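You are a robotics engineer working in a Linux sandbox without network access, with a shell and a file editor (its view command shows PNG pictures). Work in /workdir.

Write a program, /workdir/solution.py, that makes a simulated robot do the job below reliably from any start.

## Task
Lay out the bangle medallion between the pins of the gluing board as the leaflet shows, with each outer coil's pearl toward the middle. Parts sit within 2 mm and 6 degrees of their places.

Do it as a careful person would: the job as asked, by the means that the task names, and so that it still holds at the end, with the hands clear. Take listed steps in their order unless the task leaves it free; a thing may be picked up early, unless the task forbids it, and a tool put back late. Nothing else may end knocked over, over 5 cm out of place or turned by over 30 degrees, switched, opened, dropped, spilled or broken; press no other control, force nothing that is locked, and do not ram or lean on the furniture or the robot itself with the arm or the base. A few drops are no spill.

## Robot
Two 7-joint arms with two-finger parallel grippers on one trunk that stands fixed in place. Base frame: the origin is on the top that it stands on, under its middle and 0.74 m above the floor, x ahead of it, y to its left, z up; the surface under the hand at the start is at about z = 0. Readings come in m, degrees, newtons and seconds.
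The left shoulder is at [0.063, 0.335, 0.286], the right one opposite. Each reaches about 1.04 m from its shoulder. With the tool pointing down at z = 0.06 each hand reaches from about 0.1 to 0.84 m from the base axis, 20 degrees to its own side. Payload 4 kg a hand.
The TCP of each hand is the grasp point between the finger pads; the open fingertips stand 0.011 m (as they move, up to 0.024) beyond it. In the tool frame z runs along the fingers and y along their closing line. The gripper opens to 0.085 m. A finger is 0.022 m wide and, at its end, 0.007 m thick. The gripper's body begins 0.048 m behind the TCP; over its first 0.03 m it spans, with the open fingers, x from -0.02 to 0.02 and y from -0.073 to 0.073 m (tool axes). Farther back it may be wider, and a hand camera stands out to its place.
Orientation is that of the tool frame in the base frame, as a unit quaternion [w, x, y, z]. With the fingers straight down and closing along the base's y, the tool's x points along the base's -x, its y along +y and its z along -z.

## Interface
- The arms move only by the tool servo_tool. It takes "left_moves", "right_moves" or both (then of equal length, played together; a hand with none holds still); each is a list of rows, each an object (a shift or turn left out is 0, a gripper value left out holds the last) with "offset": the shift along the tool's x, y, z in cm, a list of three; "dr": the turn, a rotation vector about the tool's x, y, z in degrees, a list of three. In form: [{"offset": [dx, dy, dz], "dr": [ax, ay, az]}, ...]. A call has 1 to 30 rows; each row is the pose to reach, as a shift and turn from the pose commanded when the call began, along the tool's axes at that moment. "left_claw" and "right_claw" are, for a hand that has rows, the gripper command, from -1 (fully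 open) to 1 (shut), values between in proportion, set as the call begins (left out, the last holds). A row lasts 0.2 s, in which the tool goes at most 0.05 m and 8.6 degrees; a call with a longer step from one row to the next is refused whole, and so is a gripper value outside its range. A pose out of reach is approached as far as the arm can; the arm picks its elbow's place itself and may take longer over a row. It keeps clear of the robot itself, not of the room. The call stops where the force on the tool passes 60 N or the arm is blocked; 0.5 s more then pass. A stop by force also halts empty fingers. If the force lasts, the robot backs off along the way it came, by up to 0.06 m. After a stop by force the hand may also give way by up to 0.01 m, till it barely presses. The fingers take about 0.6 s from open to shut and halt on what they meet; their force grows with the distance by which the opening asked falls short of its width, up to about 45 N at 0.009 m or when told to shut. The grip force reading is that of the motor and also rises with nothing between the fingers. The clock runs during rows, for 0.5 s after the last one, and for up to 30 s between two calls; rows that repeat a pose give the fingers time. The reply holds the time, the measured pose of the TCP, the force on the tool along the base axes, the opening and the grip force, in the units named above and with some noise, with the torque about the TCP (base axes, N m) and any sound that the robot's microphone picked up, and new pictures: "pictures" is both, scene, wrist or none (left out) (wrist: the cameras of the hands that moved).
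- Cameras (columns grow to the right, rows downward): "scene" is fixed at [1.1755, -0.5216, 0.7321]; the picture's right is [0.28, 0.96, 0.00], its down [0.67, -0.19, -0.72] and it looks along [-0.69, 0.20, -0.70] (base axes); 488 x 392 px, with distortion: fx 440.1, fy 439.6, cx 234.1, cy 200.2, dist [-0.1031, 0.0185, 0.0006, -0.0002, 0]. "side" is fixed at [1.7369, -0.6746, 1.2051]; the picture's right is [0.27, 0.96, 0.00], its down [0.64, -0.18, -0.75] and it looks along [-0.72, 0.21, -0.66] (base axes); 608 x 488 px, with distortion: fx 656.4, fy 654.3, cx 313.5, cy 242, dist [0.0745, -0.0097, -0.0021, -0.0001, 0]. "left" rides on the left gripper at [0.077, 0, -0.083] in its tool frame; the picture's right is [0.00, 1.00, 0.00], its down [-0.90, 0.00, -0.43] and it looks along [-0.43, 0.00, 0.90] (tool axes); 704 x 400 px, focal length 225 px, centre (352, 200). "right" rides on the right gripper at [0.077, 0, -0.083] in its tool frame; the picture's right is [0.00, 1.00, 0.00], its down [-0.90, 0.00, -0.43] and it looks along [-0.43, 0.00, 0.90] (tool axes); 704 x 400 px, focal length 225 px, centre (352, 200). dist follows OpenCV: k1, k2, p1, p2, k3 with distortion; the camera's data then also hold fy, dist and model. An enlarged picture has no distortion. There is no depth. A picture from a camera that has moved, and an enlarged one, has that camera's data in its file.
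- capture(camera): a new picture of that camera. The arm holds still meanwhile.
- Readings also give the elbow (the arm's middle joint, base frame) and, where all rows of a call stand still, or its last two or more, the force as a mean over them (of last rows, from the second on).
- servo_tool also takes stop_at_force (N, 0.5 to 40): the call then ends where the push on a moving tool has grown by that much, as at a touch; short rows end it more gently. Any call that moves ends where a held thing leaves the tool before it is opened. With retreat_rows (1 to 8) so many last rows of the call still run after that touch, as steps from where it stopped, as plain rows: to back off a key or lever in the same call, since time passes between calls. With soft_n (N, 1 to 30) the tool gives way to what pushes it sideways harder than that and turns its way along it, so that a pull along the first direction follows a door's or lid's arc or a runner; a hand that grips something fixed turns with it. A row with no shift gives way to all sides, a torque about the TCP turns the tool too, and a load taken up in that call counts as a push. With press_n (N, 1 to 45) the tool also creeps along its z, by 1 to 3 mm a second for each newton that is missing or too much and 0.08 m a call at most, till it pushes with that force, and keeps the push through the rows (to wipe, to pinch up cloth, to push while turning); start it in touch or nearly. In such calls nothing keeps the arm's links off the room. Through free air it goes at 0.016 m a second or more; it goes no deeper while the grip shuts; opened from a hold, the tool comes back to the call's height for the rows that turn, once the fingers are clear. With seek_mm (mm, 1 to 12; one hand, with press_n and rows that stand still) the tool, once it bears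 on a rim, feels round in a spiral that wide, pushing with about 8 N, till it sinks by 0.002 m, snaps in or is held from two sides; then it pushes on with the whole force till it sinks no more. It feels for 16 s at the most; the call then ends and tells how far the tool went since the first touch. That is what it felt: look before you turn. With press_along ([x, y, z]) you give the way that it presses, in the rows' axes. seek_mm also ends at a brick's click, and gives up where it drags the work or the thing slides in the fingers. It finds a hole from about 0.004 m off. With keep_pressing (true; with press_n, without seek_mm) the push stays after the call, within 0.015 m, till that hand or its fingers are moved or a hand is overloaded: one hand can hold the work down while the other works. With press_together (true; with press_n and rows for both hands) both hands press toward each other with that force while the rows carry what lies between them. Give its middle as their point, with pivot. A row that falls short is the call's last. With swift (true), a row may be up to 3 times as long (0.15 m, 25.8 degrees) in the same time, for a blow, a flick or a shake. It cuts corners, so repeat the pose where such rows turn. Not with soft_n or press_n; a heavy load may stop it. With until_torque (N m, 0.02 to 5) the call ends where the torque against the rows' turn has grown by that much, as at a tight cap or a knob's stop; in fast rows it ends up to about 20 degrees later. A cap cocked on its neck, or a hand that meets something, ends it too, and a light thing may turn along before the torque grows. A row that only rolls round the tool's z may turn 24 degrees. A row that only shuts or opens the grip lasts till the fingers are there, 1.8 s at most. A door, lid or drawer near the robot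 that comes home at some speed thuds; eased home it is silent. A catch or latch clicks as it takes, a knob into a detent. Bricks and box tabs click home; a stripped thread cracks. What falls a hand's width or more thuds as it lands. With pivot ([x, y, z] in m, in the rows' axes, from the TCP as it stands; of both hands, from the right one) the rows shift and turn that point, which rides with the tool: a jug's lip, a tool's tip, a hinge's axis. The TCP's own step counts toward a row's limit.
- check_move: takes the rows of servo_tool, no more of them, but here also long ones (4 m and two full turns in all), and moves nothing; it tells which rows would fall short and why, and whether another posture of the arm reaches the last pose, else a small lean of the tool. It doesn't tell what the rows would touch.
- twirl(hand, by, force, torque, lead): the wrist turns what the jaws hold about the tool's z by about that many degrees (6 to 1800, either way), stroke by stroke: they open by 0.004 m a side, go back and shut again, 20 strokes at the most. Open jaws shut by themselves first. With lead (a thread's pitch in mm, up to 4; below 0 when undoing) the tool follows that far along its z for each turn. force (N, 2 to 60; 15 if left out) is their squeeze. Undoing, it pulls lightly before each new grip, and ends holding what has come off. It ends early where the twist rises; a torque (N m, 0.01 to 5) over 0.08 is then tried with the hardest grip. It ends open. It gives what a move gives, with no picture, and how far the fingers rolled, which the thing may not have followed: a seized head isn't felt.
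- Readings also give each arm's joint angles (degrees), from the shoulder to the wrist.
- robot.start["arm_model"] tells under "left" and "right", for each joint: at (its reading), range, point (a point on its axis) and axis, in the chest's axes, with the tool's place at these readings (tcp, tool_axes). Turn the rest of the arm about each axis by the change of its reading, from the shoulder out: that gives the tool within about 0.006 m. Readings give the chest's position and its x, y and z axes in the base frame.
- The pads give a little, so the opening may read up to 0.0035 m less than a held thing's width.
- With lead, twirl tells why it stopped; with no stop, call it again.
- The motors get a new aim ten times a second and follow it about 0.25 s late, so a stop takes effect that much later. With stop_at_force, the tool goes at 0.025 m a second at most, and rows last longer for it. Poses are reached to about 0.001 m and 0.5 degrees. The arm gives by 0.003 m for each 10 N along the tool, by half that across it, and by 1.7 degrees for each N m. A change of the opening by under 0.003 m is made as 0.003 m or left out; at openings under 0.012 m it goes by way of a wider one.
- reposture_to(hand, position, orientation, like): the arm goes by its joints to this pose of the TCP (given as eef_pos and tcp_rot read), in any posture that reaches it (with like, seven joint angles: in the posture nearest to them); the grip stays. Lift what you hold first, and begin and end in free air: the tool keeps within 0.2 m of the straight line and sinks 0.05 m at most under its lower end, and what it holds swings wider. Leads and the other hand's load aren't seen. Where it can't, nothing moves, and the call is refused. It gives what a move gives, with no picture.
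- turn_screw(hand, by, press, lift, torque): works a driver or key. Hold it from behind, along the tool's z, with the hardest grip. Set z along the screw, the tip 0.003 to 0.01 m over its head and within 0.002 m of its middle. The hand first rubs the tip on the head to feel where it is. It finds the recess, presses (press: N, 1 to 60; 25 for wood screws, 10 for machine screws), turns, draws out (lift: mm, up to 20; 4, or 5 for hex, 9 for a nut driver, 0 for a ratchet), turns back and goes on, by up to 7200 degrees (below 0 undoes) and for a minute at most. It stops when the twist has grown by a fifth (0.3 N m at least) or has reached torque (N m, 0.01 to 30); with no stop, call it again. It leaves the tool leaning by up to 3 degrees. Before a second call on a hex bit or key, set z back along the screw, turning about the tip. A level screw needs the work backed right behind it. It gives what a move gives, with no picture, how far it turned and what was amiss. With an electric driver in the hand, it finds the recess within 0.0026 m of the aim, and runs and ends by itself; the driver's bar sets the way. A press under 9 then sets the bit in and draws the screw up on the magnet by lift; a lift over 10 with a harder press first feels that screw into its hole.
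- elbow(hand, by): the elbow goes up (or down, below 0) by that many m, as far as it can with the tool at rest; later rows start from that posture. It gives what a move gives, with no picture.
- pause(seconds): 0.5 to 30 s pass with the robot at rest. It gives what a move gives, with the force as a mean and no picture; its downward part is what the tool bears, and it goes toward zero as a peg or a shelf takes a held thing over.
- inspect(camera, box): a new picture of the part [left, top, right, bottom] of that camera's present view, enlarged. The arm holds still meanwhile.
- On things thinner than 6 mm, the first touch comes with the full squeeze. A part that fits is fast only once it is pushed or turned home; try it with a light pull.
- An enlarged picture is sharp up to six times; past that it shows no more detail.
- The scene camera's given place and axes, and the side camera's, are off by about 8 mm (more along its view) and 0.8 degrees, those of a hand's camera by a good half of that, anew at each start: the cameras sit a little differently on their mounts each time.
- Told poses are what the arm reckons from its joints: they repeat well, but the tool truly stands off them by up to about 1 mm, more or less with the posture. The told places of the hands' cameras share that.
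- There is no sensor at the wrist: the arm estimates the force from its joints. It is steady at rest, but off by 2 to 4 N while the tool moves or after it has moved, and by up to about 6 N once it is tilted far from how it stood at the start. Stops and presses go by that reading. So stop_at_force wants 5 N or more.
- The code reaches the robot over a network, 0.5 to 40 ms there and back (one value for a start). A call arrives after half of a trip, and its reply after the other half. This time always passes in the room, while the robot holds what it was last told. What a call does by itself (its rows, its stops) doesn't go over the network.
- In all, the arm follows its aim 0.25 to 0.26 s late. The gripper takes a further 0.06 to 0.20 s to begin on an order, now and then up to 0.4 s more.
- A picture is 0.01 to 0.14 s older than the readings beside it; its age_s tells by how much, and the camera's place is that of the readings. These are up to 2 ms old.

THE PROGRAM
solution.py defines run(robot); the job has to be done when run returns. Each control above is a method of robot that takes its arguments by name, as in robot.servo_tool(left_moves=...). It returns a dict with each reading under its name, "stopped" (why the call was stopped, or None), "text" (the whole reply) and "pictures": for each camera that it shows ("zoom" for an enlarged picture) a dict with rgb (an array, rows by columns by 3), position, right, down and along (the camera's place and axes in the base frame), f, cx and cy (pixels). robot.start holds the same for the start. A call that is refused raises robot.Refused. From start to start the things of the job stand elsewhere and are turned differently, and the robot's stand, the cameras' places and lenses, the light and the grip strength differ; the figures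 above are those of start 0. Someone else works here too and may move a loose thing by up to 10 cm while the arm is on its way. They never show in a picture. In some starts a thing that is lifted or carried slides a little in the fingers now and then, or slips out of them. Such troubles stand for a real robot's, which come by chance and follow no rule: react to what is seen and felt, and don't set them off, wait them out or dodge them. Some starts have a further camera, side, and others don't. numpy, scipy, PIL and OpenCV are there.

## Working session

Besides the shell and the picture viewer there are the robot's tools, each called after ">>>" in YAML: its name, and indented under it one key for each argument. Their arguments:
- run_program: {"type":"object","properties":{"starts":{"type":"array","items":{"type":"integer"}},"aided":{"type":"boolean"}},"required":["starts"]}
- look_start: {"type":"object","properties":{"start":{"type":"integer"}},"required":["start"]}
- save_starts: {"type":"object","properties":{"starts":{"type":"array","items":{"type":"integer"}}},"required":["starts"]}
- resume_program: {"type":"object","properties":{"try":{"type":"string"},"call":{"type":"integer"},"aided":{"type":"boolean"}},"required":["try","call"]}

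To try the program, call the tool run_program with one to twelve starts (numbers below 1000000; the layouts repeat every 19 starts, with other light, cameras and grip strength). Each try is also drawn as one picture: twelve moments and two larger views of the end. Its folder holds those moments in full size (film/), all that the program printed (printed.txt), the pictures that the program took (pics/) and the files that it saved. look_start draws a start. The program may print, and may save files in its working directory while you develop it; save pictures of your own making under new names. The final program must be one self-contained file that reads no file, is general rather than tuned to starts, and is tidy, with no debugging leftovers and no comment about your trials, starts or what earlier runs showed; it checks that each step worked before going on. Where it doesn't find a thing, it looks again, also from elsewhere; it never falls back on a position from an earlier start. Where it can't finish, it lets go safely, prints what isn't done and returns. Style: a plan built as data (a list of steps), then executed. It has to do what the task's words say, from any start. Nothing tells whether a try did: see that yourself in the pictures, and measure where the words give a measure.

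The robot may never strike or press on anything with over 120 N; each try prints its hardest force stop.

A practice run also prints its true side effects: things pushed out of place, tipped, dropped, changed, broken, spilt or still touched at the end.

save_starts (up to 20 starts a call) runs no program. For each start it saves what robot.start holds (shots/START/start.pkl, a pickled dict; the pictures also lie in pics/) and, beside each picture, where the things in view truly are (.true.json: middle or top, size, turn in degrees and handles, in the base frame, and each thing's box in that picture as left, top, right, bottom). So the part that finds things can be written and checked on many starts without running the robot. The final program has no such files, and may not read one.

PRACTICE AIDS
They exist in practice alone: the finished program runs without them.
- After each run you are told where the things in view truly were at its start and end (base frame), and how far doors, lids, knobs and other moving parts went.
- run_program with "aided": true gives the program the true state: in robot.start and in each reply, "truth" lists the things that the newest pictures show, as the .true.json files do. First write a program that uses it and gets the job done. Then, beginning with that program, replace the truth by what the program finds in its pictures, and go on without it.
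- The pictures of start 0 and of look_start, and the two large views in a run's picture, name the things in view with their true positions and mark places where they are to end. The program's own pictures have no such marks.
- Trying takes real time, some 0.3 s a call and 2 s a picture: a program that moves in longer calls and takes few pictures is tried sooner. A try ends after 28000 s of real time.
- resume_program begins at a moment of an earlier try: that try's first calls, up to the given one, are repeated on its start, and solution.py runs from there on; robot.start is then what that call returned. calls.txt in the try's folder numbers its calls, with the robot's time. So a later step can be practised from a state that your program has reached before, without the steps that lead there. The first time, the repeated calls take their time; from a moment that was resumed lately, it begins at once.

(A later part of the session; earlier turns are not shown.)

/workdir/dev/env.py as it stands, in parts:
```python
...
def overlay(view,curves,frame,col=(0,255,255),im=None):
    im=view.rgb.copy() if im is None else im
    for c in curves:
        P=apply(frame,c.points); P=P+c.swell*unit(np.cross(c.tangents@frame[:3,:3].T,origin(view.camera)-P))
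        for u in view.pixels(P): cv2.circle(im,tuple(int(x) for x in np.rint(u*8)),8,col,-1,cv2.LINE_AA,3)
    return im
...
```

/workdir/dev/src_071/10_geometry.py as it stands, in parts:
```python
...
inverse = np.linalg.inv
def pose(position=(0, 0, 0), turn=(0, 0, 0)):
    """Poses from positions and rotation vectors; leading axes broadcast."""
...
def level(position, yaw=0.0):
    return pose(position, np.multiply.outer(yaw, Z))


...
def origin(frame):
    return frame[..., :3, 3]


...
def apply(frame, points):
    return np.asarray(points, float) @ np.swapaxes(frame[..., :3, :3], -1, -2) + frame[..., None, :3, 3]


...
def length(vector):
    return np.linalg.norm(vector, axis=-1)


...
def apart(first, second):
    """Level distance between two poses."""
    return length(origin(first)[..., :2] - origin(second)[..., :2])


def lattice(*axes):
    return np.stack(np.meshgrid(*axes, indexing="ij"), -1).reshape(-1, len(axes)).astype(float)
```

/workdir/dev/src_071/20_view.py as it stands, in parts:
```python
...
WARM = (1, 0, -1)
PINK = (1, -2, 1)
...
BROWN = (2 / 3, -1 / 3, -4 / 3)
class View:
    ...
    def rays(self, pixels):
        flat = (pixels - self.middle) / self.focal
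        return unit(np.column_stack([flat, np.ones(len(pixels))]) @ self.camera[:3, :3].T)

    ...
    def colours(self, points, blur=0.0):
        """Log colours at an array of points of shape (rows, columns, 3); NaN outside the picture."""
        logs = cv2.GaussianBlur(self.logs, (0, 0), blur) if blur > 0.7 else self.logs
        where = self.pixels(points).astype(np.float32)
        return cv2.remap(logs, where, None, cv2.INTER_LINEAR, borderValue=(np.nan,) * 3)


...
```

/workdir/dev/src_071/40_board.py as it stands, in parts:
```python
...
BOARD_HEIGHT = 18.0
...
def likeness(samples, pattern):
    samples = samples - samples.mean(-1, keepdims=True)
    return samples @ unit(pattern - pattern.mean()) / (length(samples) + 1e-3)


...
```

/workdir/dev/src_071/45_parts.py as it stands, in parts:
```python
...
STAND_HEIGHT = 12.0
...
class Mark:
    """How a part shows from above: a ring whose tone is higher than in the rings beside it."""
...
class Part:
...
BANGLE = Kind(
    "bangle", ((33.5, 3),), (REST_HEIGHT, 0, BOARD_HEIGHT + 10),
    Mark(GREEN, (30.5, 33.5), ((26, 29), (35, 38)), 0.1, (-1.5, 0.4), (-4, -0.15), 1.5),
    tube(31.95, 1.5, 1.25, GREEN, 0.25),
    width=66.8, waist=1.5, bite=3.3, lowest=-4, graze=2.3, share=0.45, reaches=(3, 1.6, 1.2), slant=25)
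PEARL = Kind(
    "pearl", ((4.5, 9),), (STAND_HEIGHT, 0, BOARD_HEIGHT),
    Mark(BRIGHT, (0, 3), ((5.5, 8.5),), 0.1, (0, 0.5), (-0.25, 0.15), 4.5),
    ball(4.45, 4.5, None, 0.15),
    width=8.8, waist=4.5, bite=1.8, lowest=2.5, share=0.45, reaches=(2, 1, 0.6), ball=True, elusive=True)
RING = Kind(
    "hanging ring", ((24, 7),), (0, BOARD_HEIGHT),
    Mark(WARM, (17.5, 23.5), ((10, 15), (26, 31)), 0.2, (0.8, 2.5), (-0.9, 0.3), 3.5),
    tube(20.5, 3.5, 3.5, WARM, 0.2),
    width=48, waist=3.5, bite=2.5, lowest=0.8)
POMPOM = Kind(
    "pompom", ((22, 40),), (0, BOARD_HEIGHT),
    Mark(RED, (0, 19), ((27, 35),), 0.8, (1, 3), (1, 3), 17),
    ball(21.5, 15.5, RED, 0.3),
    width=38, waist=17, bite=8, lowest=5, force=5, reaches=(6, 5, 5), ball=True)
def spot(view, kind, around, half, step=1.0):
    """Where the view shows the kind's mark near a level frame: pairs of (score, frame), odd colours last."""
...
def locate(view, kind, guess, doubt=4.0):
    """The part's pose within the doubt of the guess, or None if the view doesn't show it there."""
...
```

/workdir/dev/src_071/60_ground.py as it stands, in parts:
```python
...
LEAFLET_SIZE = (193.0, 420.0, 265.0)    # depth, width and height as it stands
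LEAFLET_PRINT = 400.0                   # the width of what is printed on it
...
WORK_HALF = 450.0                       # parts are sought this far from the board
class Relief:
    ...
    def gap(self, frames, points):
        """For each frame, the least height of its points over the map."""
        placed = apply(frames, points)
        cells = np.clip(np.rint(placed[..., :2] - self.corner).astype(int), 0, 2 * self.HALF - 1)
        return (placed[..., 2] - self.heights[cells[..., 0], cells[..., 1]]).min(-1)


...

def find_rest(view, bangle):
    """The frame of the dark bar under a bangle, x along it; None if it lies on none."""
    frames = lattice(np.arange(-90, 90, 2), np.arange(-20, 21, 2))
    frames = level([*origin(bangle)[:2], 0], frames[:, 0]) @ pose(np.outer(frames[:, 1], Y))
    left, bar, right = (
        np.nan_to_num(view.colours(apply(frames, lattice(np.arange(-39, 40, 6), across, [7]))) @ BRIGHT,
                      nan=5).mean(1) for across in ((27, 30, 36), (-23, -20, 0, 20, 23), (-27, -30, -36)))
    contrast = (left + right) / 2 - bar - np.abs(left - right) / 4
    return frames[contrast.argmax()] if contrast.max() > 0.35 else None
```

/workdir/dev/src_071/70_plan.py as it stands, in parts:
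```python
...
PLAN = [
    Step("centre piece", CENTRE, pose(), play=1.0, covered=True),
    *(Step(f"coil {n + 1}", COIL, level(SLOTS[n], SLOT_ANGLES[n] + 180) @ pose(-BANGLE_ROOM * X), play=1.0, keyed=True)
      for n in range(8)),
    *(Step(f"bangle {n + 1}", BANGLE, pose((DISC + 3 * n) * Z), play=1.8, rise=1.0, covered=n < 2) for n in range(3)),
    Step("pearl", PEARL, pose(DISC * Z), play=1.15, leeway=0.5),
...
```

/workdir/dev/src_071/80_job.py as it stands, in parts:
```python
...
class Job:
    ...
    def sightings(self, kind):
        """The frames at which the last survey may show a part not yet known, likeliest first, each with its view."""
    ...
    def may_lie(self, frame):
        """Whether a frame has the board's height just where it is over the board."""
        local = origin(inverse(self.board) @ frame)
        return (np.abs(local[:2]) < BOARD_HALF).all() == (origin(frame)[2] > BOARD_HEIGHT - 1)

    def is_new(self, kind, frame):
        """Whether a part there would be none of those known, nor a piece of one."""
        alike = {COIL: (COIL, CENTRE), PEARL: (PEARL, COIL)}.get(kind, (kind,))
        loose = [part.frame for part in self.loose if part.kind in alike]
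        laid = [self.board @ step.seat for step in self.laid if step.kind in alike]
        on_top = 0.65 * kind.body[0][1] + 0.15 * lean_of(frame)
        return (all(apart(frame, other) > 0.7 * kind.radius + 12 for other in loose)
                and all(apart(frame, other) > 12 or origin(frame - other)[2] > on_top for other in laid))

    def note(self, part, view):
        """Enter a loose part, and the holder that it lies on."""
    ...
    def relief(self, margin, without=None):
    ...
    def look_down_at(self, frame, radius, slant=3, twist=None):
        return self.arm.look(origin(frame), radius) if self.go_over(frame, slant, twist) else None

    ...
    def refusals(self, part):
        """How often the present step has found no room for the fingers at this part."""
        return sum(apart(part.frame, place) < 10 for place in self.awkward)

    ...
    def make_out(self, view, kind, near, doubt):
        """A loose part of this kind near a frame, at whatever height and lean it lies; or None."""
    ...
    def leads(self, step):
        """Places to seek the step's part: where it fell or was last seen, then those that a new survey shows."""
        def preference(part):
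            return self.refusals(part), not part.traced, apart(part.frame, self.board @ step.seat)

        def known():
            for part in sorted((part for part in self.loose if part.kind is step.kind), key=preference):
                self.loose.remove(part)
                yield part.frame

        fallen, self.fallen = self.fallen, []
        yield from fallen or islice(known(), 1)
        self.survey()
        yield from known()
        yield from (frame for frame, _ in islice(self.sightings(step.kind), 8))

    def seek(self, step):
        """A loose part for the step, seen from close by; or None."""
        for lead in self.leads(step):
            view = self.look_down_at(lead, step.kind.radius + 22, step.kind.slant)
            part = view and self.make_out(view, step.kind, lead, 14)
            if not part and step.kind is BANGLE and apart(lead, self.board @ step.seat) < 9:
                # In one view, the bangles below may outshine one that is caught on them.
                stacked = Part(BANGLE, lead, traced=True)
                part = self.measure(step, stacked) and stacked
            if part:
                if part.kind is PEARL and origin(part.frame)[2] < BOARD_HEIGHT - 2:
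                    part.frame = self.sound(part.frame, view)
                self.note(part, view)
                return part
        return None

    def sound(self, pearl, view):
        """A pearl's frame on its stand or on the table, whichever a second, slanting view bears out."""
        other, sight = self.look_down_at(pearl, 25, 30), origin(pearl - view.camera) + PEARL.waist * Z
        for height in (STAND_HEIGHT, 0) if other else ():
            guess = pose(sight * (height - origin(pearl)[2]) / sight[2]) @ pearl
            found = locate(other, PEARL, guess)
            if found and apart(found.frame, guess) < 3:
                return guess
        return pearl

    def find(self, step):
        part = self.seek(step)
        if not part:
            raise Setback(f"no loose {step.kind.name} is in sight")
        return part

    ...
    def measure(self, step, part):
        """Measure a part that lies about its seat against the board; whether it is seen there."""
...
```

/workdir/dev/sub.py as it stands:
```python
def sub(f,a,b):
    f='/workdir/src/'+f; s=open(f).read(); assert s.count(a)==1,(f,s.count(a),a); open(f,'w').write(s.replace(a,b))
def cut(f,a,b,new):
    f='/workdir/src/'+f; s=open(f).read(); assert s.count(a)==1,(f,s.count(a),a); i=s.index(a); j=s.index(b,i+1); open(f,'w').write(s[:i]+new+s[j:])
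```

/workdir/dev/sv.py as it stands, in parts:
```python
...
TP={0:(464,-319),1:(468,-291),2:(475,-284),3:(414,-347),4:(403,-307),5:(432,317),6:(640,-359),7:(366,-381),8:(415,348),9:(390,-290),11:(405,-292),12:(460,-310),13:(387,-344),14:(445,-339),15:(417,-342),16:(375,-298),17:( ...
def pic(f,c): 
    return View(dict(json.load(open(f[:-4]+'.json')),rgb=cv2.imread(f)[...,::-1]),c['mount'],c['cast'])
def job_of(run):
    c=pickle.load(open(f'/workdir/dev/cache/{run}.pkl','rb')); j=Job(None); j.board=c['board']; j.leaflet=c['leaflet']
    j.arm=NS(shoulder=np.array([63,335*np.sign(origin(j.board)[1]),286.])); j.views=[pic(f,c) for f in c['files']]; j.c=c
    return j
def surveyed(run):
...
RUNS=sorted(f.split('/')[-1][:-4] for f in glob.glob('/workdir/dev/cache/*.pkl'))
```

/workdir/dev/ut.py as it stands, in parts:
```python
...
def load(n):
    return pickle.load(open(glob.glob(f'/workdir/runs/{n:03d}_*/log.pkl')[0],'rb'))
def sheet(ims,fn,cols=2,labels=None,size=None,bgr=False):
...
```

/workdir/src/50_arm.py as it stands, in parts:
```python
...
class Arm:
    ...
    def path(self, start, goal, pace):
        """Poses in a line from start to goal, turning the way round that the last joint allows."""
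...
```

View /workdir/dev/a.png

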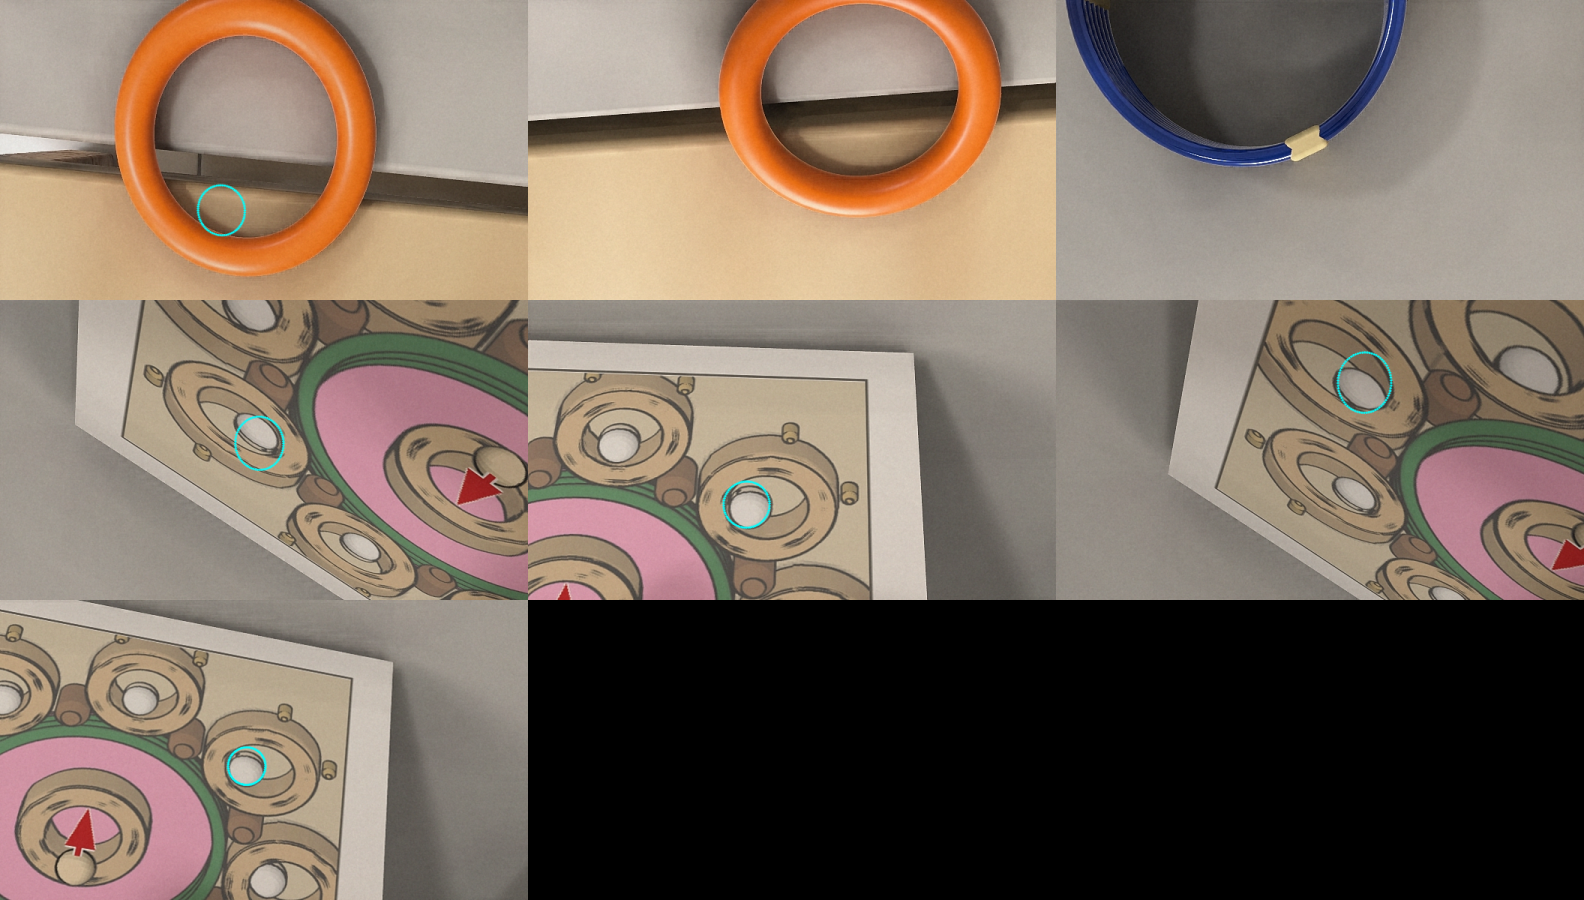

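```bash
cd /workdir/dev; cat t139.out | cut -c1-200; ls cache/*.sv | wc -l; cat > t141.py <<'E'
from sv import *
TP[10]=(449,-281)
for run in RUNS:
    if int(run[:3])<50: continue
    c=pickle.load(open(f'/workdir/dev/cache/{run}.pkl','rb')); lay=int(run.split('start')[1])%19
    z=[f for f in c['next'] if 'zoom' in f]
    V=[pic(f,c) for f in z[:4]]; g=pose((*TP[lay],12)); out=[]
    for v in V:
        r=v.rays(np.array([[352.,200]]))[0]; e=origin(v.camera); lead=pose(e+r*(12-e[2])/r[2])
        if apart(lead,g)>25: continue
        f=locate(v,PEARL,lead if not out else first,14 if not out else 4)
        if not out and f: first=level([*origin(f.frame)[:2],12]) if 0 else f.frame
        out.append('%.2f d%.1f sl%.0f'%(f.share,apart(f.frame,first),np.degrees(np.arccos(-r[2]))) if f else 'NONE')
        if not f and len(out)==1: break
    print(run,lay,out)
E
timeout 500 python t141.py > t141.out; awk '{print}' t141.out | cut -c1-100 | sort -k2,2n | awk '{printf "%s | ", $0; if (NR%2==0) print ""}'
```

```text
031_start67 lay10 [ 448. -281.   12.]
034_start61 lay4 rank [1] [[409, -187, 12]]
035_start74 lay17 rank [1] [[721, -716, 12]]
035_start78 lay2 rank [1] [[389, -266, 12]]
039_start86 lay10 [ 451. -281.   12.]
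69
055_start114 0 ['0.94 d0.0 sl2', '0.96 d1.5 sl31'] | 066_start133 0 ['1.00 d0.0 sl3', '1.00 d0.5 sl29'] | 
067_start0 0 ['1.00 d0.0 sl6', '1.00 d0.4 sl32'] | 072_start152 0 ['0.99 d0.0 sl3', '0.99 d0.8 sl31'] | 
054_start96 1 ['0.94 d0.0 sl0', '0.99 d0.9 sl28'] | 064_start96 1 [] | 
066_start134 1 ['1.00 d0.0 sl5', '1.00 d0.5 sl33'] | 069_start1 1 ['0.99 d0.0 sl2', '1.00 d1.4 sl31'] | 
072_start153 1 ['1.00 d0.0 sl4', '0.94 d0.9 sl31'] | 054_start97 2 ['1.00 d0.0 sl4', '1.00 d0.6 sl31'] | 
064_start97 2 [] | 066_start135 2 ['1.00 d0.0 sl3', '1.00 d0.7 sl30'] | 
068_start2 2 ['0.92 d0.0 sl4', '0.96 d0.4 sl31'] | 072_start154 2 ['1.00 d0.0 sl4', '0.97 d0.5 sl31'] | 
054_start98 3 ['1.00 d0.0 sl3', '0.99 d0.5 sl32'] | 055_start117 3 ['1.00 d0.0 sl3', '1.00 d0.2 sl30'] | 
064_start98 3 [] | 069_start3 3 ['0.96 d0.0 sl1', '0.99 d0.1 sl30'] | 
070_start3 3 ['0.93 d0.0 sl1', '1.00 d0.5 sl30'] | 071_start136 3 ['1.00 d0.0 sl2', '1.00 d1.1 sl29'] | 
072_start155 3 ['0.94 d0.0 sl2', '0.99 d0.6 sl30'] | 054_start99 4 ['0.94 d0.0 sl3', '1.00 d0.5 sl29'] | 
064_start99 4 [] | 069_start4 4 ['1.00 d0.0 sl2', '1.00 d0.2 sl30'] | 
071_start137 4 ['1.00 d0.0 sl3', '1.00 d0.4 sl30'] | 072_start156 4 ['1.00 d0.0 sl5', '0.97 d0.3 sl32'] | 
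053_start81 5 [] | 054_start100 5 ['1.00 d0.0 sl6', '1.00 d0.2 sl31'] | 
055_start119 5 ['1.00 d0.0 sl4', '1.00 d0.4 sl31'] | 064_start100 5 [] | 
067_start5 5 ['1.00 d0.0 sl5', '1.00 d0.2 sl31'] | 070_start24 5 ['1.00 d0.0 sl3', '1.00 d0.8 sl30'] | 
071_start138 5 ['0.97 d0.0 sl2', '1.00 d0.2 sl29'] | 072_start157 5 ['1.00 d0.0 sl4', '1.00 d0.4 sl32'] | 
053_start82 6 [] | 054_start101 6 ['1.00 d0.0 sl4', '0.96 d1.7 sl31'] | 
064_start101 6 [] | 068_start6 6 ['1.00 d0.0 sl4', '1.00 d0.8 sl30'] | 
071_start139 6 ['1.00 d0.0 sl4', '1.00 d0.3 sl31'] | 072_start158 6 ['1.00 d0.0 sl6', '0.99 d0.3 sl31'] | 
054_start102 7 ['1.00 d0.0 sl4', '0.94 d0.8 sl33'] | 070_start7 7 ['1.00 d0.0 sl3', '1.00 d0.0 sl33'] | 
071_start140 7 ['1.00 d0.0 sl5', '0.93 d0.6 sl32'] | 072_start159 7 ['1.00 d0.0 sl2', '1.00 d0.1 sl29'] | 
053_start84 8 [] | 054_start103 8 ['0.96 d0.0 sl3', '1.00 d0.6 sl29'] | 
055_start122 8 ['1.00 d0.0 sl5', '1.00 d0.7 sl32'] | 064_start103 8 [] | 
068_start8 8 ['0.93 d0.0 sl1', '1.00 d0.5 sl29'] | 071_start141 8 ['1.00 d0.0 sl3', '1.00 d0.2 sl29'] | 
054_start104 9 ['1.00 d0.0 sl3', '1.00 d0.8 sl30'] | 055_start123 9 ['1.00 d0.0 sl5', '1.00 d0.5 sl32'] | 
070_start9 9 [] | 071_start142 9 ['0.97 d0.0 sl1', '0.99 d0.2 sl29'] | 
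054_start105 10 ['1.00 d0.0 sl2', '0.97 d0.3 sl30'] | 066_start124 10 ['1.00 d0.0 sl5', '1.00 d2.0 sl32'] | 
071_start143 10 [] | 054_start106 11 ['1.00 d0.0 sl3', '0.97 d0.3 sl30'] | 
066_start125 11 ['0.86 d0.0 sl1', '1.00 d0.3 sl29'] | 070_start11 11 ['0.96 d0.0 sl1', '0.94 d0.5 sl31'] | 
071_start144 11 ['0.99 d0.0 sl2', '0.99 d0.3 sl28'] | 055_start107 12 ['1.00 d0.0 sl3', '1.00 d0.3 sl31'] | 
066_start126 12 ['1.00 d0.0 sl3', '1.00 d0.4 sl31'] | 071_start145 12 ['1.00 d0.0 sl4', '1.00 d0.5 sl30'] | 
055_start108 13 ['0.96 d0.0 sl2', '0.96 d0.3 sl29'] | 066_start127 13 ['1.00 d0.0 sl5', '0.99 d0.6 sl30'] | 
071_start146 13 ['1.00 d0.0 sl3', '1.00 d0.3 sl31'] | 055_start109 14 ['1.00 d0.0 sl4', '0.99 d0.4 sl31'] | 
066_start128 14 ['1.00 d0.0 sl3', '0.90 d0.9 sl29'] | 071_start147 14 ['1.00 d0.0 sl3', '0.93 d0.9 sl29'] | 
053_start91 15 [] | 054_start91 15 ['0.93 d0.0 sl2', '1.00 d0.2 sl28'] | 
055_start110 15 ['1.00 d0.0 sl4', '1.00 d0.5 sl30'] | 056_start110 15 ['1.00 d0.0 sl3', '1.00 d0.2 sl30'] | 
066_start129 15 ['1.00 d0.0 sl4', '0.99 d0.5 sl30'] | 072_start148 15 ['1.00 d0.0 sl3', '1.00 d0.4 sl32'] | 
053_start73 16 [] | 055_start111 16 ['1.00 d0.0 sl4', '0.96 d0.1 sl31'] | 
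066_start130 16 [] | 072_start149 16 ['1.00 d0.0 sl2', '0.94 d0.4 sl29'] | 
055_start112 17 [] | 066_start131 17 ['1.00 d0.0 sl2', '0.83 d0.2 sl30'] | 
072_start150 17 [] | 053_start94 18 [] | 
055_start113 18 ['0.99 d0.0 sl3', '1.00 d0.2 sl30'] | 064_start113 18 [] | 
066_start132 18 ['0.96 d0.0 sl4', '1.00 d0.3 sl31'] | 069_start18 18 ['0.97 d0.0 sl3', '1.00 d0.2 sl30'] | 
070_start18 18 ['1.00 d0.0 sl3', '1.00 d0.6 sl30'] | 072_start151 18 ['0.96 d0.0 sl4', '1.00 d0.6 sl31'] | 
```

```bash
cd /workdir; grep -h "locate pearl at" runs/0[3-7]*/trace.txt | awk '{gsub(/[\[\]]/," "); print}' | awk '{z=$6; for(i=1;i<=NF;i++) if($i=="share") s=$(i+1); split(s,a,"/"); k=(z<4)?"table":(z<15)?"stand":(z<22)?"board":"air"; b=int(a[1]*10)/10; c[k" "b]++} END{for(k in c) print k,c[k]}' | sort | tr '\n' ';'; echo; grep -H "locate pearl at" runs/0[2-7]*/trace.txt | awk '{gsub(/[\[\]]/," "); if ($7<4) print}' | cut -c1-190 | head -60; cat dev/t139.out | tail -n +6
```

```text
air 0.5 1;air 0.6 26;air 0.7 23;air 0.8 4;board 0.6 1;board 0.7 8;board 0.8 12;board 0.9 36;board 1 77;stand 0.4 4;stand 0.5 5;stand 0.6 2;stand 0.7 5;stand 0.8 5;stand 0.9 36;stand 1 77;table 0.4 2;table 0.6 1;table 0.7 14;table 0.8 12;table 0.9 6;
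runs/037_start82/trace.txt:    locate pearl at   624.8 -381.9    0.   yaw -0.0 lean 0.0 moved  1.4 0.8 0.   -0.0 share 0.92/66 TRUTH d -0.2  0.1  z3 tilt 42
runs/037_start82/trace.txt:    locate pearl at   624.7 -381.8    0.   yaw -0.0 lean 0.0 moved  -0.1  0.1  0.   0.0 share 0.88/63 TRUTH d -0.3  0.2  z3 tilt 42
runs/037_start82/trace.txt:    locate pearl at   624.6 -381.7    0.   yaw -0.0 lean 0.0 moved  -0.2  0.2  0.   0.0 share 0.99/71 TRUTH d -0.4  0.3  z3 tilt 42
runs/037_start82/trace.txt:    locate pearl at   624.3 -381.4    0.   yaw -0.0 lean 0.0 moved  -0.3  0.3  0.   0.0 share 0.89/64 TRUTH d -0.7  0.6  z3 tilt 42
runs/037_start82/trace.txt:    locate pearl at   624.7 -381.6    0.   yaw -0.0 lean 0.0 moved  0.1 0.1 0.   0.0 share 0.76/55 TRUTH d -0.3  0.4  z3 tilt 42
runs/037_start82/trace.txt:    locate pearl at   625.3 -381.8    0.   yaw 0.0 lean 0.0 moved   0.6 -0.1  0.   0.0 share 0.78/56 TRUTH d 0.3 0.2  z3 tilt 42
runs/037_start82/trace.txt:    locate pearl at   624.4 -381.7    0.   yaw 0.0 lean 0.0 moved  -0.3  0.1  0.   0.0 share 0.79/57 TRUTH d -0.6  0.3  z3 tilt 42
runs/037_start82/trace.txt:    locate pearl at   625.1 -381.3    0.   yaw -0.0 lean 0.0 moved  0.6 0.3 0.   0.0 share 0.75/54 TRUTH d 0.1 0.7  z3 tilt 42
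runs/037_start82/trace.txt:    locate pearl at   624.6 -381.4    0.   yaw -0.0 lean 0.0 moved  0.1 0.2 0.   0.0 share 0.83/60 TRUTH d -0.4  0.6  z3 tilt 42
runs/037_start82/trace.txt:    locate pearl at   624.7 -381.4    0.   yaw -0.0 lean 0.0 moved   0.  -0.1  0.   0.0 share 0.78/56 TRUTH d -0.3  0.6  z3 tilt 42
runs/037_start82/trace.txt:    locate pearl at   624.2 -381.7    0.   yaw 0.0 lean 0.0 moved  -0.5 -0.4  0.   0.0 share 0.78/56 TRUTH d -0.8  0.3  z3 tilt 42
runs/037_start82/trace.txt:    locate pearl at   624.2 -381.7    0.   yaw 0.0 lean 0.0 moved  -0.5 -0.4  0.   0.0 share 0.78/56 TRUTH d -0.8  0.3  z3 tilt 42
runs/037_start82/trace.txt:    locate pearl at   625.3 -381.2    0.   yaw 0.0 lean 0.0 moved  0.9 0.4 0.   0.0 share 0.76/55 TRUTH d 0.3 0.8  z3 tilt 42
runs/037_start82/trace.txt:    locate pearl at   624.5 -381.4    0.   yaw -0.0 lean 0.0 moved  0.1 0.1 0.   0.0 share 0.86/62 TRUTH d -0.5  0.6  z3 tilt 42
runs/037_start82/trace.txt:    locate pearl at   624.5 -381.4    0.   yaw -0.0 lean 0.0 moved  0.1 0.1 0.   0.0 share 0.86/62 TRUTH d -0.5  0.6  z3 tilt 42
runs/037_start82/trace.txt:    locate pearl at   624.9 -381.4    0.   yaw 0.0 lean 0.0 moved   0.2 -0.1  0.   0.0 share 0.76/55 TRUTH d -0.1  0.6  z3 tilt 42
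runs/037_start82/trace.txt:    locate pearl at   624.3 -381.6    0.   yaw 0.0 lean 0.0 moved  -0.4 -0.3  0.   0.0 share 0.81/58 TRUTH d -0.7  0.4  z3 tilt 42
runs/037_start82/trace.txt:    locate pearl at   625.1 -381.2    0.   yaw 0.0 lean 0.0 moved  0.7 0.3 0.   0.0 share 0.71/51 TRUTH d 0.1 0.8  z3 tilt 42
runs/037_start82/trace.txt:    locate pearl at   624.5 -381.2    0.   yaw 0.0 lean 0.0 moved  0.1 0.4 0.   0.0 share 0.79/57 TRUTH d -0.5  0.8  z3 tilt 42
runs/037_start82/trace.txt:    locate pearl at   624.5 -381.2    0.   yaw 0.0 lean 0.0 moved  0.1 0.4 0.   0.0 share 0.79/57 TRUTH d -0.5  0.8  z3 tilt 42
runs/037_start82/trace.txt:    locate pearl at   624.7 -381.1    0.   yaw -0.0 lean 0.0 moved  0.1 0.  0.   0.0 share 0.81/58 TRUTH d -0.3  0.9  z3 tilt 42
runs/037_start82/trace.txt:    locate pearl at   624.5 -381.4    0.   yaw 0.0 lean 0.0 moved  -0.2 -0.2  0.   0.0 share 0.81/58 TRUTH d -0.5  0.6  z3 tilt 42
runs/037_start82/trace.txt:    locate pearl at   625.4 -381.7    0.   yaw 0.0 lean 0.0 moved   0.9 -0.3  0.   0.0 share 0.78/56 TRUTH d 0.4 0.3  z3 tilt 42
runs/037_start82/trace.txt:    locate pearl at   624.6 -381.1    0.   yaw 0.0 lean 0.0 moved  0.  0.3 0.   0.0 share 0.89/64 TRUTH d -0.4  0.9  z3 tilt 42
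runs/037_start82/trace.txt:    locate pearl at   624.6 -381.1    0.   yaw -0.0 lean 0.0 moved  0.  0.3 0.   0.0 share 0.89/64 TRUTH d -0.4  0.9  z3 tilt 42
runs/037_start82/trace.txt:    locate pearl at   625.4 -381.4    0.   yaw 0.0 lean 0.0 moved   0.8 -0.3  0.   0.0 share 0.68/49 TRUTH d 0.4 0.6  z3 tilt 42
runs/038_start82/trace.txt:    locate pearl at   624.4 -382.2    0.   yaw -0.0 lean 0.0 moved  -1.3  0.5  0.   0.0 share 0.99/71 TRUTH d -0.6 -0.2  z3 tilt 42
runs/038_start82/trace.txt:    locate pearl at   625.7 -380.5    0.   yaw 0.0 lean 0.0 moved  1.4 1.7 0.   0.0 share 0.93/67 TRUTH d 0.7 1.5  z3 tilt 42
runs/038_start82/trace.txt:    locate pearl at   625.  -381.8    0.   yaw -0.0 lean 0.0 moved  0.7 0.4 0.   0.0 share 0.99/71 TRUTH d 0.  0.2  z3 tilt 42
runs/038_start82/trace.txt:    locate pearl at   624.9 -380.4    0.   yaw -0.0 lean 0.0 moved  -0.1  1.4  0.   0.0 share 0.89/64 TRUTH d -0.1  1.6  z3 tilt 42
runs/038_start82/trace.txt:    locate pearl at   624.7 -382.     0.   yaw -0.0 lean 0.0 moved  -0.4 -0.2  0.   0.0 share 0.81/58 TRUTH d -0.3  0.   z3 tilt 42
runs/038_start82/trace.txt:    locate pearl at   624.9 -381.3    0.   yaw -0.0 lean 0.0 moved  0.1 0.5 0.   0.0 share 0.75/54 TRUTH d -0.1  0.7  z3 tilt 42
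runs/038_start82/trace.txt:    locate pearl at   624.6 -381.3    0.   yaw -0.0 lean 0.0 moved  -0.2  0.5  0.   0.0 share 0.92/66 TRUTH d -0.4  0.7  z3 tilt 42
runs/070_start9/trace.txt:    locate pearl at   414.1 -192.5   -0.   yaw 0.0 lean 0.0 moved   3.6  4.6 -0.   0.0 share 0.47/34 TRUTH d 24.1 97.5  z-12
runs/070_start9/trace.txt:    locate pearl at   408.1 -191.     0.   yaw 0.0 lean 0.0 moved  -5.9  1.5  0.   0.0 share 0.49/35 TRUTH d 18.1 99.   z-12
054_start105 lay10 [ 451. -283.   12.]
```

```bash
cd /workdir/dev; grep -n "spot(" ../src/*.py; cat > t142.py <<'E'
from sv import *
TP[10]=(449,-281)
M=NS(mark=Mark(BROWN,(0,12),((18,24),),0.15,(-9,9),(-9,9),STAND_HEIGHT))
for run in RUNS[::-1][:150:5]+['072_start150','055_start112','066_start131','035_start74']:
    j=job_of(run); lay=int(run.split('start')[1])%19; out=[]; n=0
    for v in j.views:
        for sc,fr in spot(v,M,level([*origin(j.board)[:2],0]),WORK_HALF,1.25):
            if length(origin(fr)[:2]-TP[lay])<14:
                c=np.nanmean(v.colours(apply(fr,lattice(*[np.arange(-8,9,2)]*2,[12]))[None])[0],0)
                out.append('%.2f d%.0f w%.2f p%.2f'%(sc,length(origin(fr)[:2]-TP[lay]),c@WARM,c@PINK))
            elif sc>0.25: n+=1
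    print(run,lay,out,n,flush=True)
E
timeout 550 python t142.py; ls cache/*.sv | wc -l
```

```text
../src/45_parts.py:112:def spot(view, kind, around, half, step=1.0):
../src/80_job.py:111:                 for score, frame in spot(view, kind, level([*origin(self.board)[:2], height]), WORK_HALF, 1.25)]
072_start159 7 ['0.59 d1 w0.55 p-0.01', '0.81 d8 w0.54 p0.02', '0.54 d1 w0.54 p-0.01'] 101
072_start154 2 ['0.58 d9 w0.45 p0.02', '0.70 d10 w0.39 p0.03'] 97
072_start149 16 ['0.85 d10 w0.47 p0.04', '0.42 d7 w0.49 p0.02'] 112
071_start144 11 ['0.65 d8 w0.50 p0.02', '0.57 d6 w0.50 p0.02'] 118
071_start139 6 ['0.57 d6 w0.41 p0.03', '0.61 d6 w0.47 p0.02'] 105
070_start7 7 ['0.56 d3 w0.53 p-0.01', '0.79 d12 w0.45 p0.02', '0.55 d3 w0.53 p-0.00'] 99
069_start4 4 ['0.60 d6 w0.51 p0.01', '0.51 d4 w0.48 p0.01'] 100
068_start6 6 ['0.53 d5 w0.43 p0.02', '0.64 d4 w0.48 p0.02'] 93
066_start134 1 ['0.61 d8 w0.55 p0.03', '0.80 d6 w0.53 p0.02'] 104
066_start129 15 ['0.53 d8 w0.50 p0.01', '0.54 d6 w0.48 p0.00'] 102
066_start124 10 ['0.48 d12 w0.45 p0.02', '0.62 d11 w0.43 p0.02'] 99
064_start113 18 ['0.46 d6 w0.51 p0.00'] 109
055_start123 9 ['0.61 d7 w0.49 p0.01', '0.43 d6 w0.48 p0.01'] 101
055_start113 18 ['0.45 d4 w0.51 p-0.00'] 108
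055_start108 13 ['0.75 d6 w0.51 p0.02', '0.58 d3 w0.49 p0.01'] 101
054_start96 1 ['0.51 d7 w0.48 p0.01', '0.67 d9 w0.45 p0.01'] 106
054_start103 8 ['0.58 d0 w0.54 p-0.01', '0.54 d5 w0.51 p-0.00'] 101
053_start91 15 ['0.52 d5 w0.48 p-0.01', '0.50 d3 w0.48 p-0.02'] 106
044_start91 15 ['0.53 d5 w0.48 p-0.02', '0.55 d4 w0.48 p-0.02'] 110
043_start91 15 ['0.53 d6 w0.48 p-0.02', '0.54 d2 w0.50 p-0.02'] 110
041_start5 5 ['0.67 d3 w0.56 p-0.02', '0.75 d7 w0.51 p0.01'] 111
039_start94 18 ['0.51 d4 w0.51 p0.01'] 109
039_start89 13 ['0.72 d7 w0.49 p0.01', '0.54 d4 w0.49 p0.00'] 102
039_start84 8 ['0.61 d2 w0.56 p-0.02', '0.59 d7 w0.51 p0.00'] 100
035_start83 7 ['0.55 d3 w0.56 p-0.01', '0.95 d12 w0.52 p0.02', '0.57 d4 w0.55 p-0.02'] 104
035_start78 2 ['0.57 d9 w0.45 p0.03', '0.72 d9 w0.46 p0.02'] 97
035_start73 16 ['0.89 d12 w0.51 p0.03', '0.44 d8 w0.52 p0.01'] 111
034_start61 4 ['0.70 d10 w0.54 p0.07', '0.53 d7 w0.54 p0.06'] 98
031_start71 14 ['0.58 d5 w0.53 p-0.01', '0.50 d5 w0.50 p0.00'] 99
031_start66 9 ['0.57 d7 w0.56 p0.00', '0.43 d4 w0.56 p-0.01'] 104
072_start150 17 [] 107
055_start112 17 [] 105
066_start131 17 [] 103
035_start74 17 [] 100
88
```

```bash
cd /workdir/dev; cat > t143.py <<'E'
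from sv import *
TP[10]=(449,-281)
M=NS(mark=Mark(BROWN,(5,12.5),((18,24),),0.2,(0.3,0.8),(-0.1,0.15),STAND_HEIGHT))
import os
for run in [r for r in RUNS if os.path.exists(f'cache/{r}.sv')][::-1][:80:4]+['072_start150','035_start74']:
    j=surveyed(run); lay=int(run.split('start')[1])%19; out=[]; oth=[]; scr=j.relief(0)
    for v in j.views:
        for sc,fr in spot(v,M,level([*origin(j.board)[:2],0]),WORK_HALF,1.25):
            if length(origin(fr)[:2]-TP[lay])<20: out.append('%.2f d%.0f'%(sc,length(origin(fr)[:2]-TP[lay])))
            elif sc>0.15 and j.may_lie(fr) and scr.gap(np.eye(4),np.linspace(origin(fr)+25*Z,origin(v.camera),40))>0: oth.append((round(float(sc),2),*origin(fr)[:2].round().astype(int).tolist()))
    print(run,lay,out,len(oth),sorted(oth)[::-1][:3],flush=True)
E
timeout 550 python t143.py; ls cache/*.sv | wc -l
```

```text
072_start150 17 ['0.86 d18', '0.76 d17'] 14 [(0.59, 388, -257), (0.55, 408, -238), (0.44, 389, -210)]
055_start111 16 ['0.80 d9', '0.23 d5'] 10 [(0.48, 393, -177), (0.44, 372, -241), (0.35, 244, -309)]
055_start107 12 ['0.27 d7', '0.38 d5'] 9 [(0.8, 387, -226), (0.34, 464, -98), (0.31, 410, -159)]
054_start96 1 ['0.31 d7', '0.51 d8'] 11 [(0.87, 383, -227), (0.35, 358, -205), (0.33, 461, -96)]
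054_start104 9 ['0.38 d9', '0.34 d6'] 14 [(0.85, 388, -216), (0.29, 407, -150), (0.28, 405, -153)]
054_start100 5 ['0.98 d1', '0.44 d4'] 10 [(0.67, 158, 380), (0.61, 158, 382), (0.37, 441, 131)]
053_start82 6 ['0.32 d4', '0.52 d6'] 9 [(0.36, 283, -369), (0.29, 417, -206), (0.25, 283, -368)]
044_start84 8 ['0.91 d1', '0.48 d3'] 11 [(0.7, 378, 245), (0.69, 124, 414), (0.46, 232, 357)]
043_start91 15 ['0.67 d2', '0.76 d1'] 9 [(0.59, 473, -243), (0.56, 474, -243), (0.29, 270, -287)]
042_start1 1 ['0.30 d7', '0.49 d6'] 12 [(0.92, 386, -230), (0.48, 462, -97), (0.28, 268, -310)]
040_start1 1 ['0.28 d7', '0.50 d6'] 12 [(0.88, 386, -228), (0.48, 463, -97), (0.28, 267, -308)]
039_start92 16 ['0.75 d10', '0.32 d5'] 9 [(0.35, 396, -177), (0.33, 464, -98), (0.32, 401, -173)]
039_start88 12 ['0.40 d5', '0.38 d6'] 9 [(0.67, 386, -225), (0.3, 409, -159), (0.27, 255, -298)]
039_start84 8 ['0.87 d0', '0.46 d6'] 11 [(0.71, 378, 249), (0.69, 124, 414), (0.47, 232, 357)]
036_start76 0 ['0.33 d5', '0.49 d2'] 13 [(0.59, 387, -230), (0.49, 411, -205), (0.33, 290, -287)]
035_start80 4 ['0.33 d6', '0.36 d3'] 11 [(0.83, 386, -202), (0.38, 239, -344), (0.32, 254, -286)]
035_start76 0 ['0.34 d5', '0.47 d2'] 13 [(0.59, 386, -231), (0.56, 411, -205), (0.31, 422, -144)]
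035_start72 15 ['0.48 d4', '0.54 d2'] 14 [(0.63, 471, -242), (0.59, 473, -242), (0.5, 299, -304)]
034_start61 4 ['0.51 d9', '0.43 d5'] 16 [(0.76, 241, -343), (0.5, 311, -280), (0.47, 389, -206)]
034_start0 0 ['0.32 d4', '0.38 d4'] 9 [(0.59, 386, -230), (0.46, 410, -205), (0.36, 271, -350)]
072_start150 17 ['0.86 d18', '0.76 d17'] 14 [(0.59, 388, -257), (0.55, 408, -238), (0.44, 389, -210)]
035_start74 17 ['0.91 d16', '0.73 d16'] 6 [(0.34, 386, -250), (0.28, 430, -171), (0.26, 430, -170)]
93
```

```bash
cd /workdir/dev; cat t139.out | tail -n +6; cat > t144.py <<'E'
from sv import *
j=surveyed('072_start150'); d='/workdir/runs/072_start150/pics/'
fs=sorted(glob.glob(d+'*.png'),key=lambda f:int(f.split('/')[-1].split('_')[0]))
z=[fs[i+1] for i,f in enumerate(fs[:-1]) if f.endswith('right.png') and int(f.split('/')[-1][:3])>600]
j.loose=[p for p in j.loose if p.kind in (RING,POMPOM)]; j.laid=PLAN[:12]
for k in range(0,len(z),8):
    j.views=[pic(f,j.c) for f in z[k:k+4]]
    S=[origin(fr)[:2].round().astype(int).tolist() for fr,_ in islice(j.sightings(PEARL),14)]
    r=[i for i,p in enumerate(S) if length(np.array(p)-TP[17])<12]
    print(z[k][-12:],r,S[:(r or [13])[0]+1],flush=True)
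E
timeout 550 python t144.py
```

```text
054_start105 lay10 [ 451. -283.   12.]
612_zoom.png [2] [[719, -718], [514, -833], [445, -251]]
676_zoom.png [2] [[946, -201], [465, -123], [446, -251]]
726_zoom.png [2] [[719, -718], [328, -170], [445, -251]]
776_zoom.png [3] [[470, -36], [718, -718], [488, -441], [445, -251]]
825_zoom.png [1] [[719, -720], [446, -251]]
```

```bash
kill -- -$(cat /tmp/bash_jobs.1000/42ce51832e17/pid); cd /workdir/dev; cat t139.out | tail -n +6; python - <<'E'
from sub import *
sub('60_ground.py','''def find_rest(view, bangle):''','''def under_leaflet(front, frame):
    ahead, aside, _ = origin(inverse(front) @ frame)
    return -LEAFLET_SIZE[0] < ahead < 0 and abs(aside) < LEAFLET_PRINT / 2


def find_rest(view, bangle):''')
sub('80_job.py','''        """Whether a part there would be none of those known, nor a piece of one."""
''','''        """Whether a part there would be none of those known, nor a piece of one, nor a drawing in the leaflet."""
        if self.leaflet is not None and under_leaflet(self.leaflet[0], frame):
            return False
''')
sub('80_job.py','''islice(self.sightings(step.kind), 8))''','''islice(self.sightings(step.kind), 12))''')
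cut('80_job.py','''    def seek(self, step):''','''    def find(self, step):''','''    def seek(self, step):
        """A loose part for the step, seen from close by; or None. A stray that can't be got at is passed over."""
        seat = self.board @ step.seat
        for lead in self.leads(step):
            view = self.look_down_at(lead, step.kind.radius + 22, step.kind.slant)
            part = view and self.make_out(view, step.kind, lead, 14)
            if not part and step.kind is BANGLE and apart(lead, seat) < 9:
                # In one view, the bangles below may outshine one that is caught on them.
                stacked = Part(BANGLE, lead, traced=True)
                part = self.measure(step, stacked) and stacked
            if part and part.kind is PEARL and origin(part.frame)[2] < BOARD_HEIGHT - 2:
                part = self.sound(part.frame, view)
            if part and (self.refusals(part) < 5 or apart(part.frame, seat) < 9):
                self.note(part, view)
                return part
        return None

    def sound(self, pearl, view):
        """The pearl on its stand or on the table, whichever a second, slanting view bears out; None for a likeness."""
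        other, sight = self.look_down_at(pearl, 25, 30), origin(pearl - view.camera) + PEARL.waist * Z
        for height in (STAND_HEIGHT, 0) if other else ():
            guess = pose(sight * (height - origin(pearl)[2]) / sight[2]) @ pearl
            found = locate(other, PEARL, guess)
            if found and found.share > 0.65 and apart(found.frame, guess) < 3:
                return Part(PEARL, guess, traced=True)
        found = locate(view, PEARL, pearl)
        return Part(PEARL, pearl, traced=True) if found and found.share > 0.75 else None

''')
E
cd ..; awk 'length>120' src/*.py; cd dev; cat > t145.py <<'E'
# what the first search did in runs where it didn't go straight to the pearl
from sv import *
TP[10]=(449,-281); ims=[]
for run in ('071_start143','066_start130','055_start112','070_start9','072_start150'):
    j=job_of(run); lay=int(run.split('start')[1])%19
    V=[pic(f,j.c) for f in j.c['next'] if 'zoom' in f][:3]
    for v in V:
        r=v.rays(np.array([[352.,200]]))[0]; e=origin(v.camera); lead=pose(e+r*(12-e[2])/r[2])
        p=j.make_out(v,PEARL,lead,14); f=p and locate(v,PEARL,p.frame)
        print(run,origin(lead).round(),f and ('%.2f'%f.share,origin(f.frame).round())); ims.append(overlay(v,PEARL.curves,p.frame) if p else v.rgb)
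sheet(ims,'a.png',3,size=(440,250))
E
python t145.py
```

```text
054_start105 lay10 [ 451. -283.   12.]
071_start143 [ 555. -554.   12.] ('0.82', array([ 555., -559.,    0.]))
071_start143 [ 551. -565.   12.] ('0.76', array([ 555., -559.,   -0.]))
071_start143 [ 561. -230.   12.] None
066_start130 [ 411. -212.   12.] None
066_start130 [ 276. -522.   12.] None
066_start130 [ 654. -622.   12.] None
055_start112 [ 448. -204.   12.] None
055_start112 [ 276. -525.   12.] None
055_start112 [ 654. -625.   12.] None
070_start9 [ 411. -198.   12.] None
070_start9 [ 417. -200.   12.] None
070_start9 [ 472. -236.   12.] None
072_start150 [ 329. -170.   12.] ('0.51', array([ 326., -157.,    0.]))
072_start150 [ 336. -155.   12.] None
072_start150 [ 576. -248.   12.] None
```

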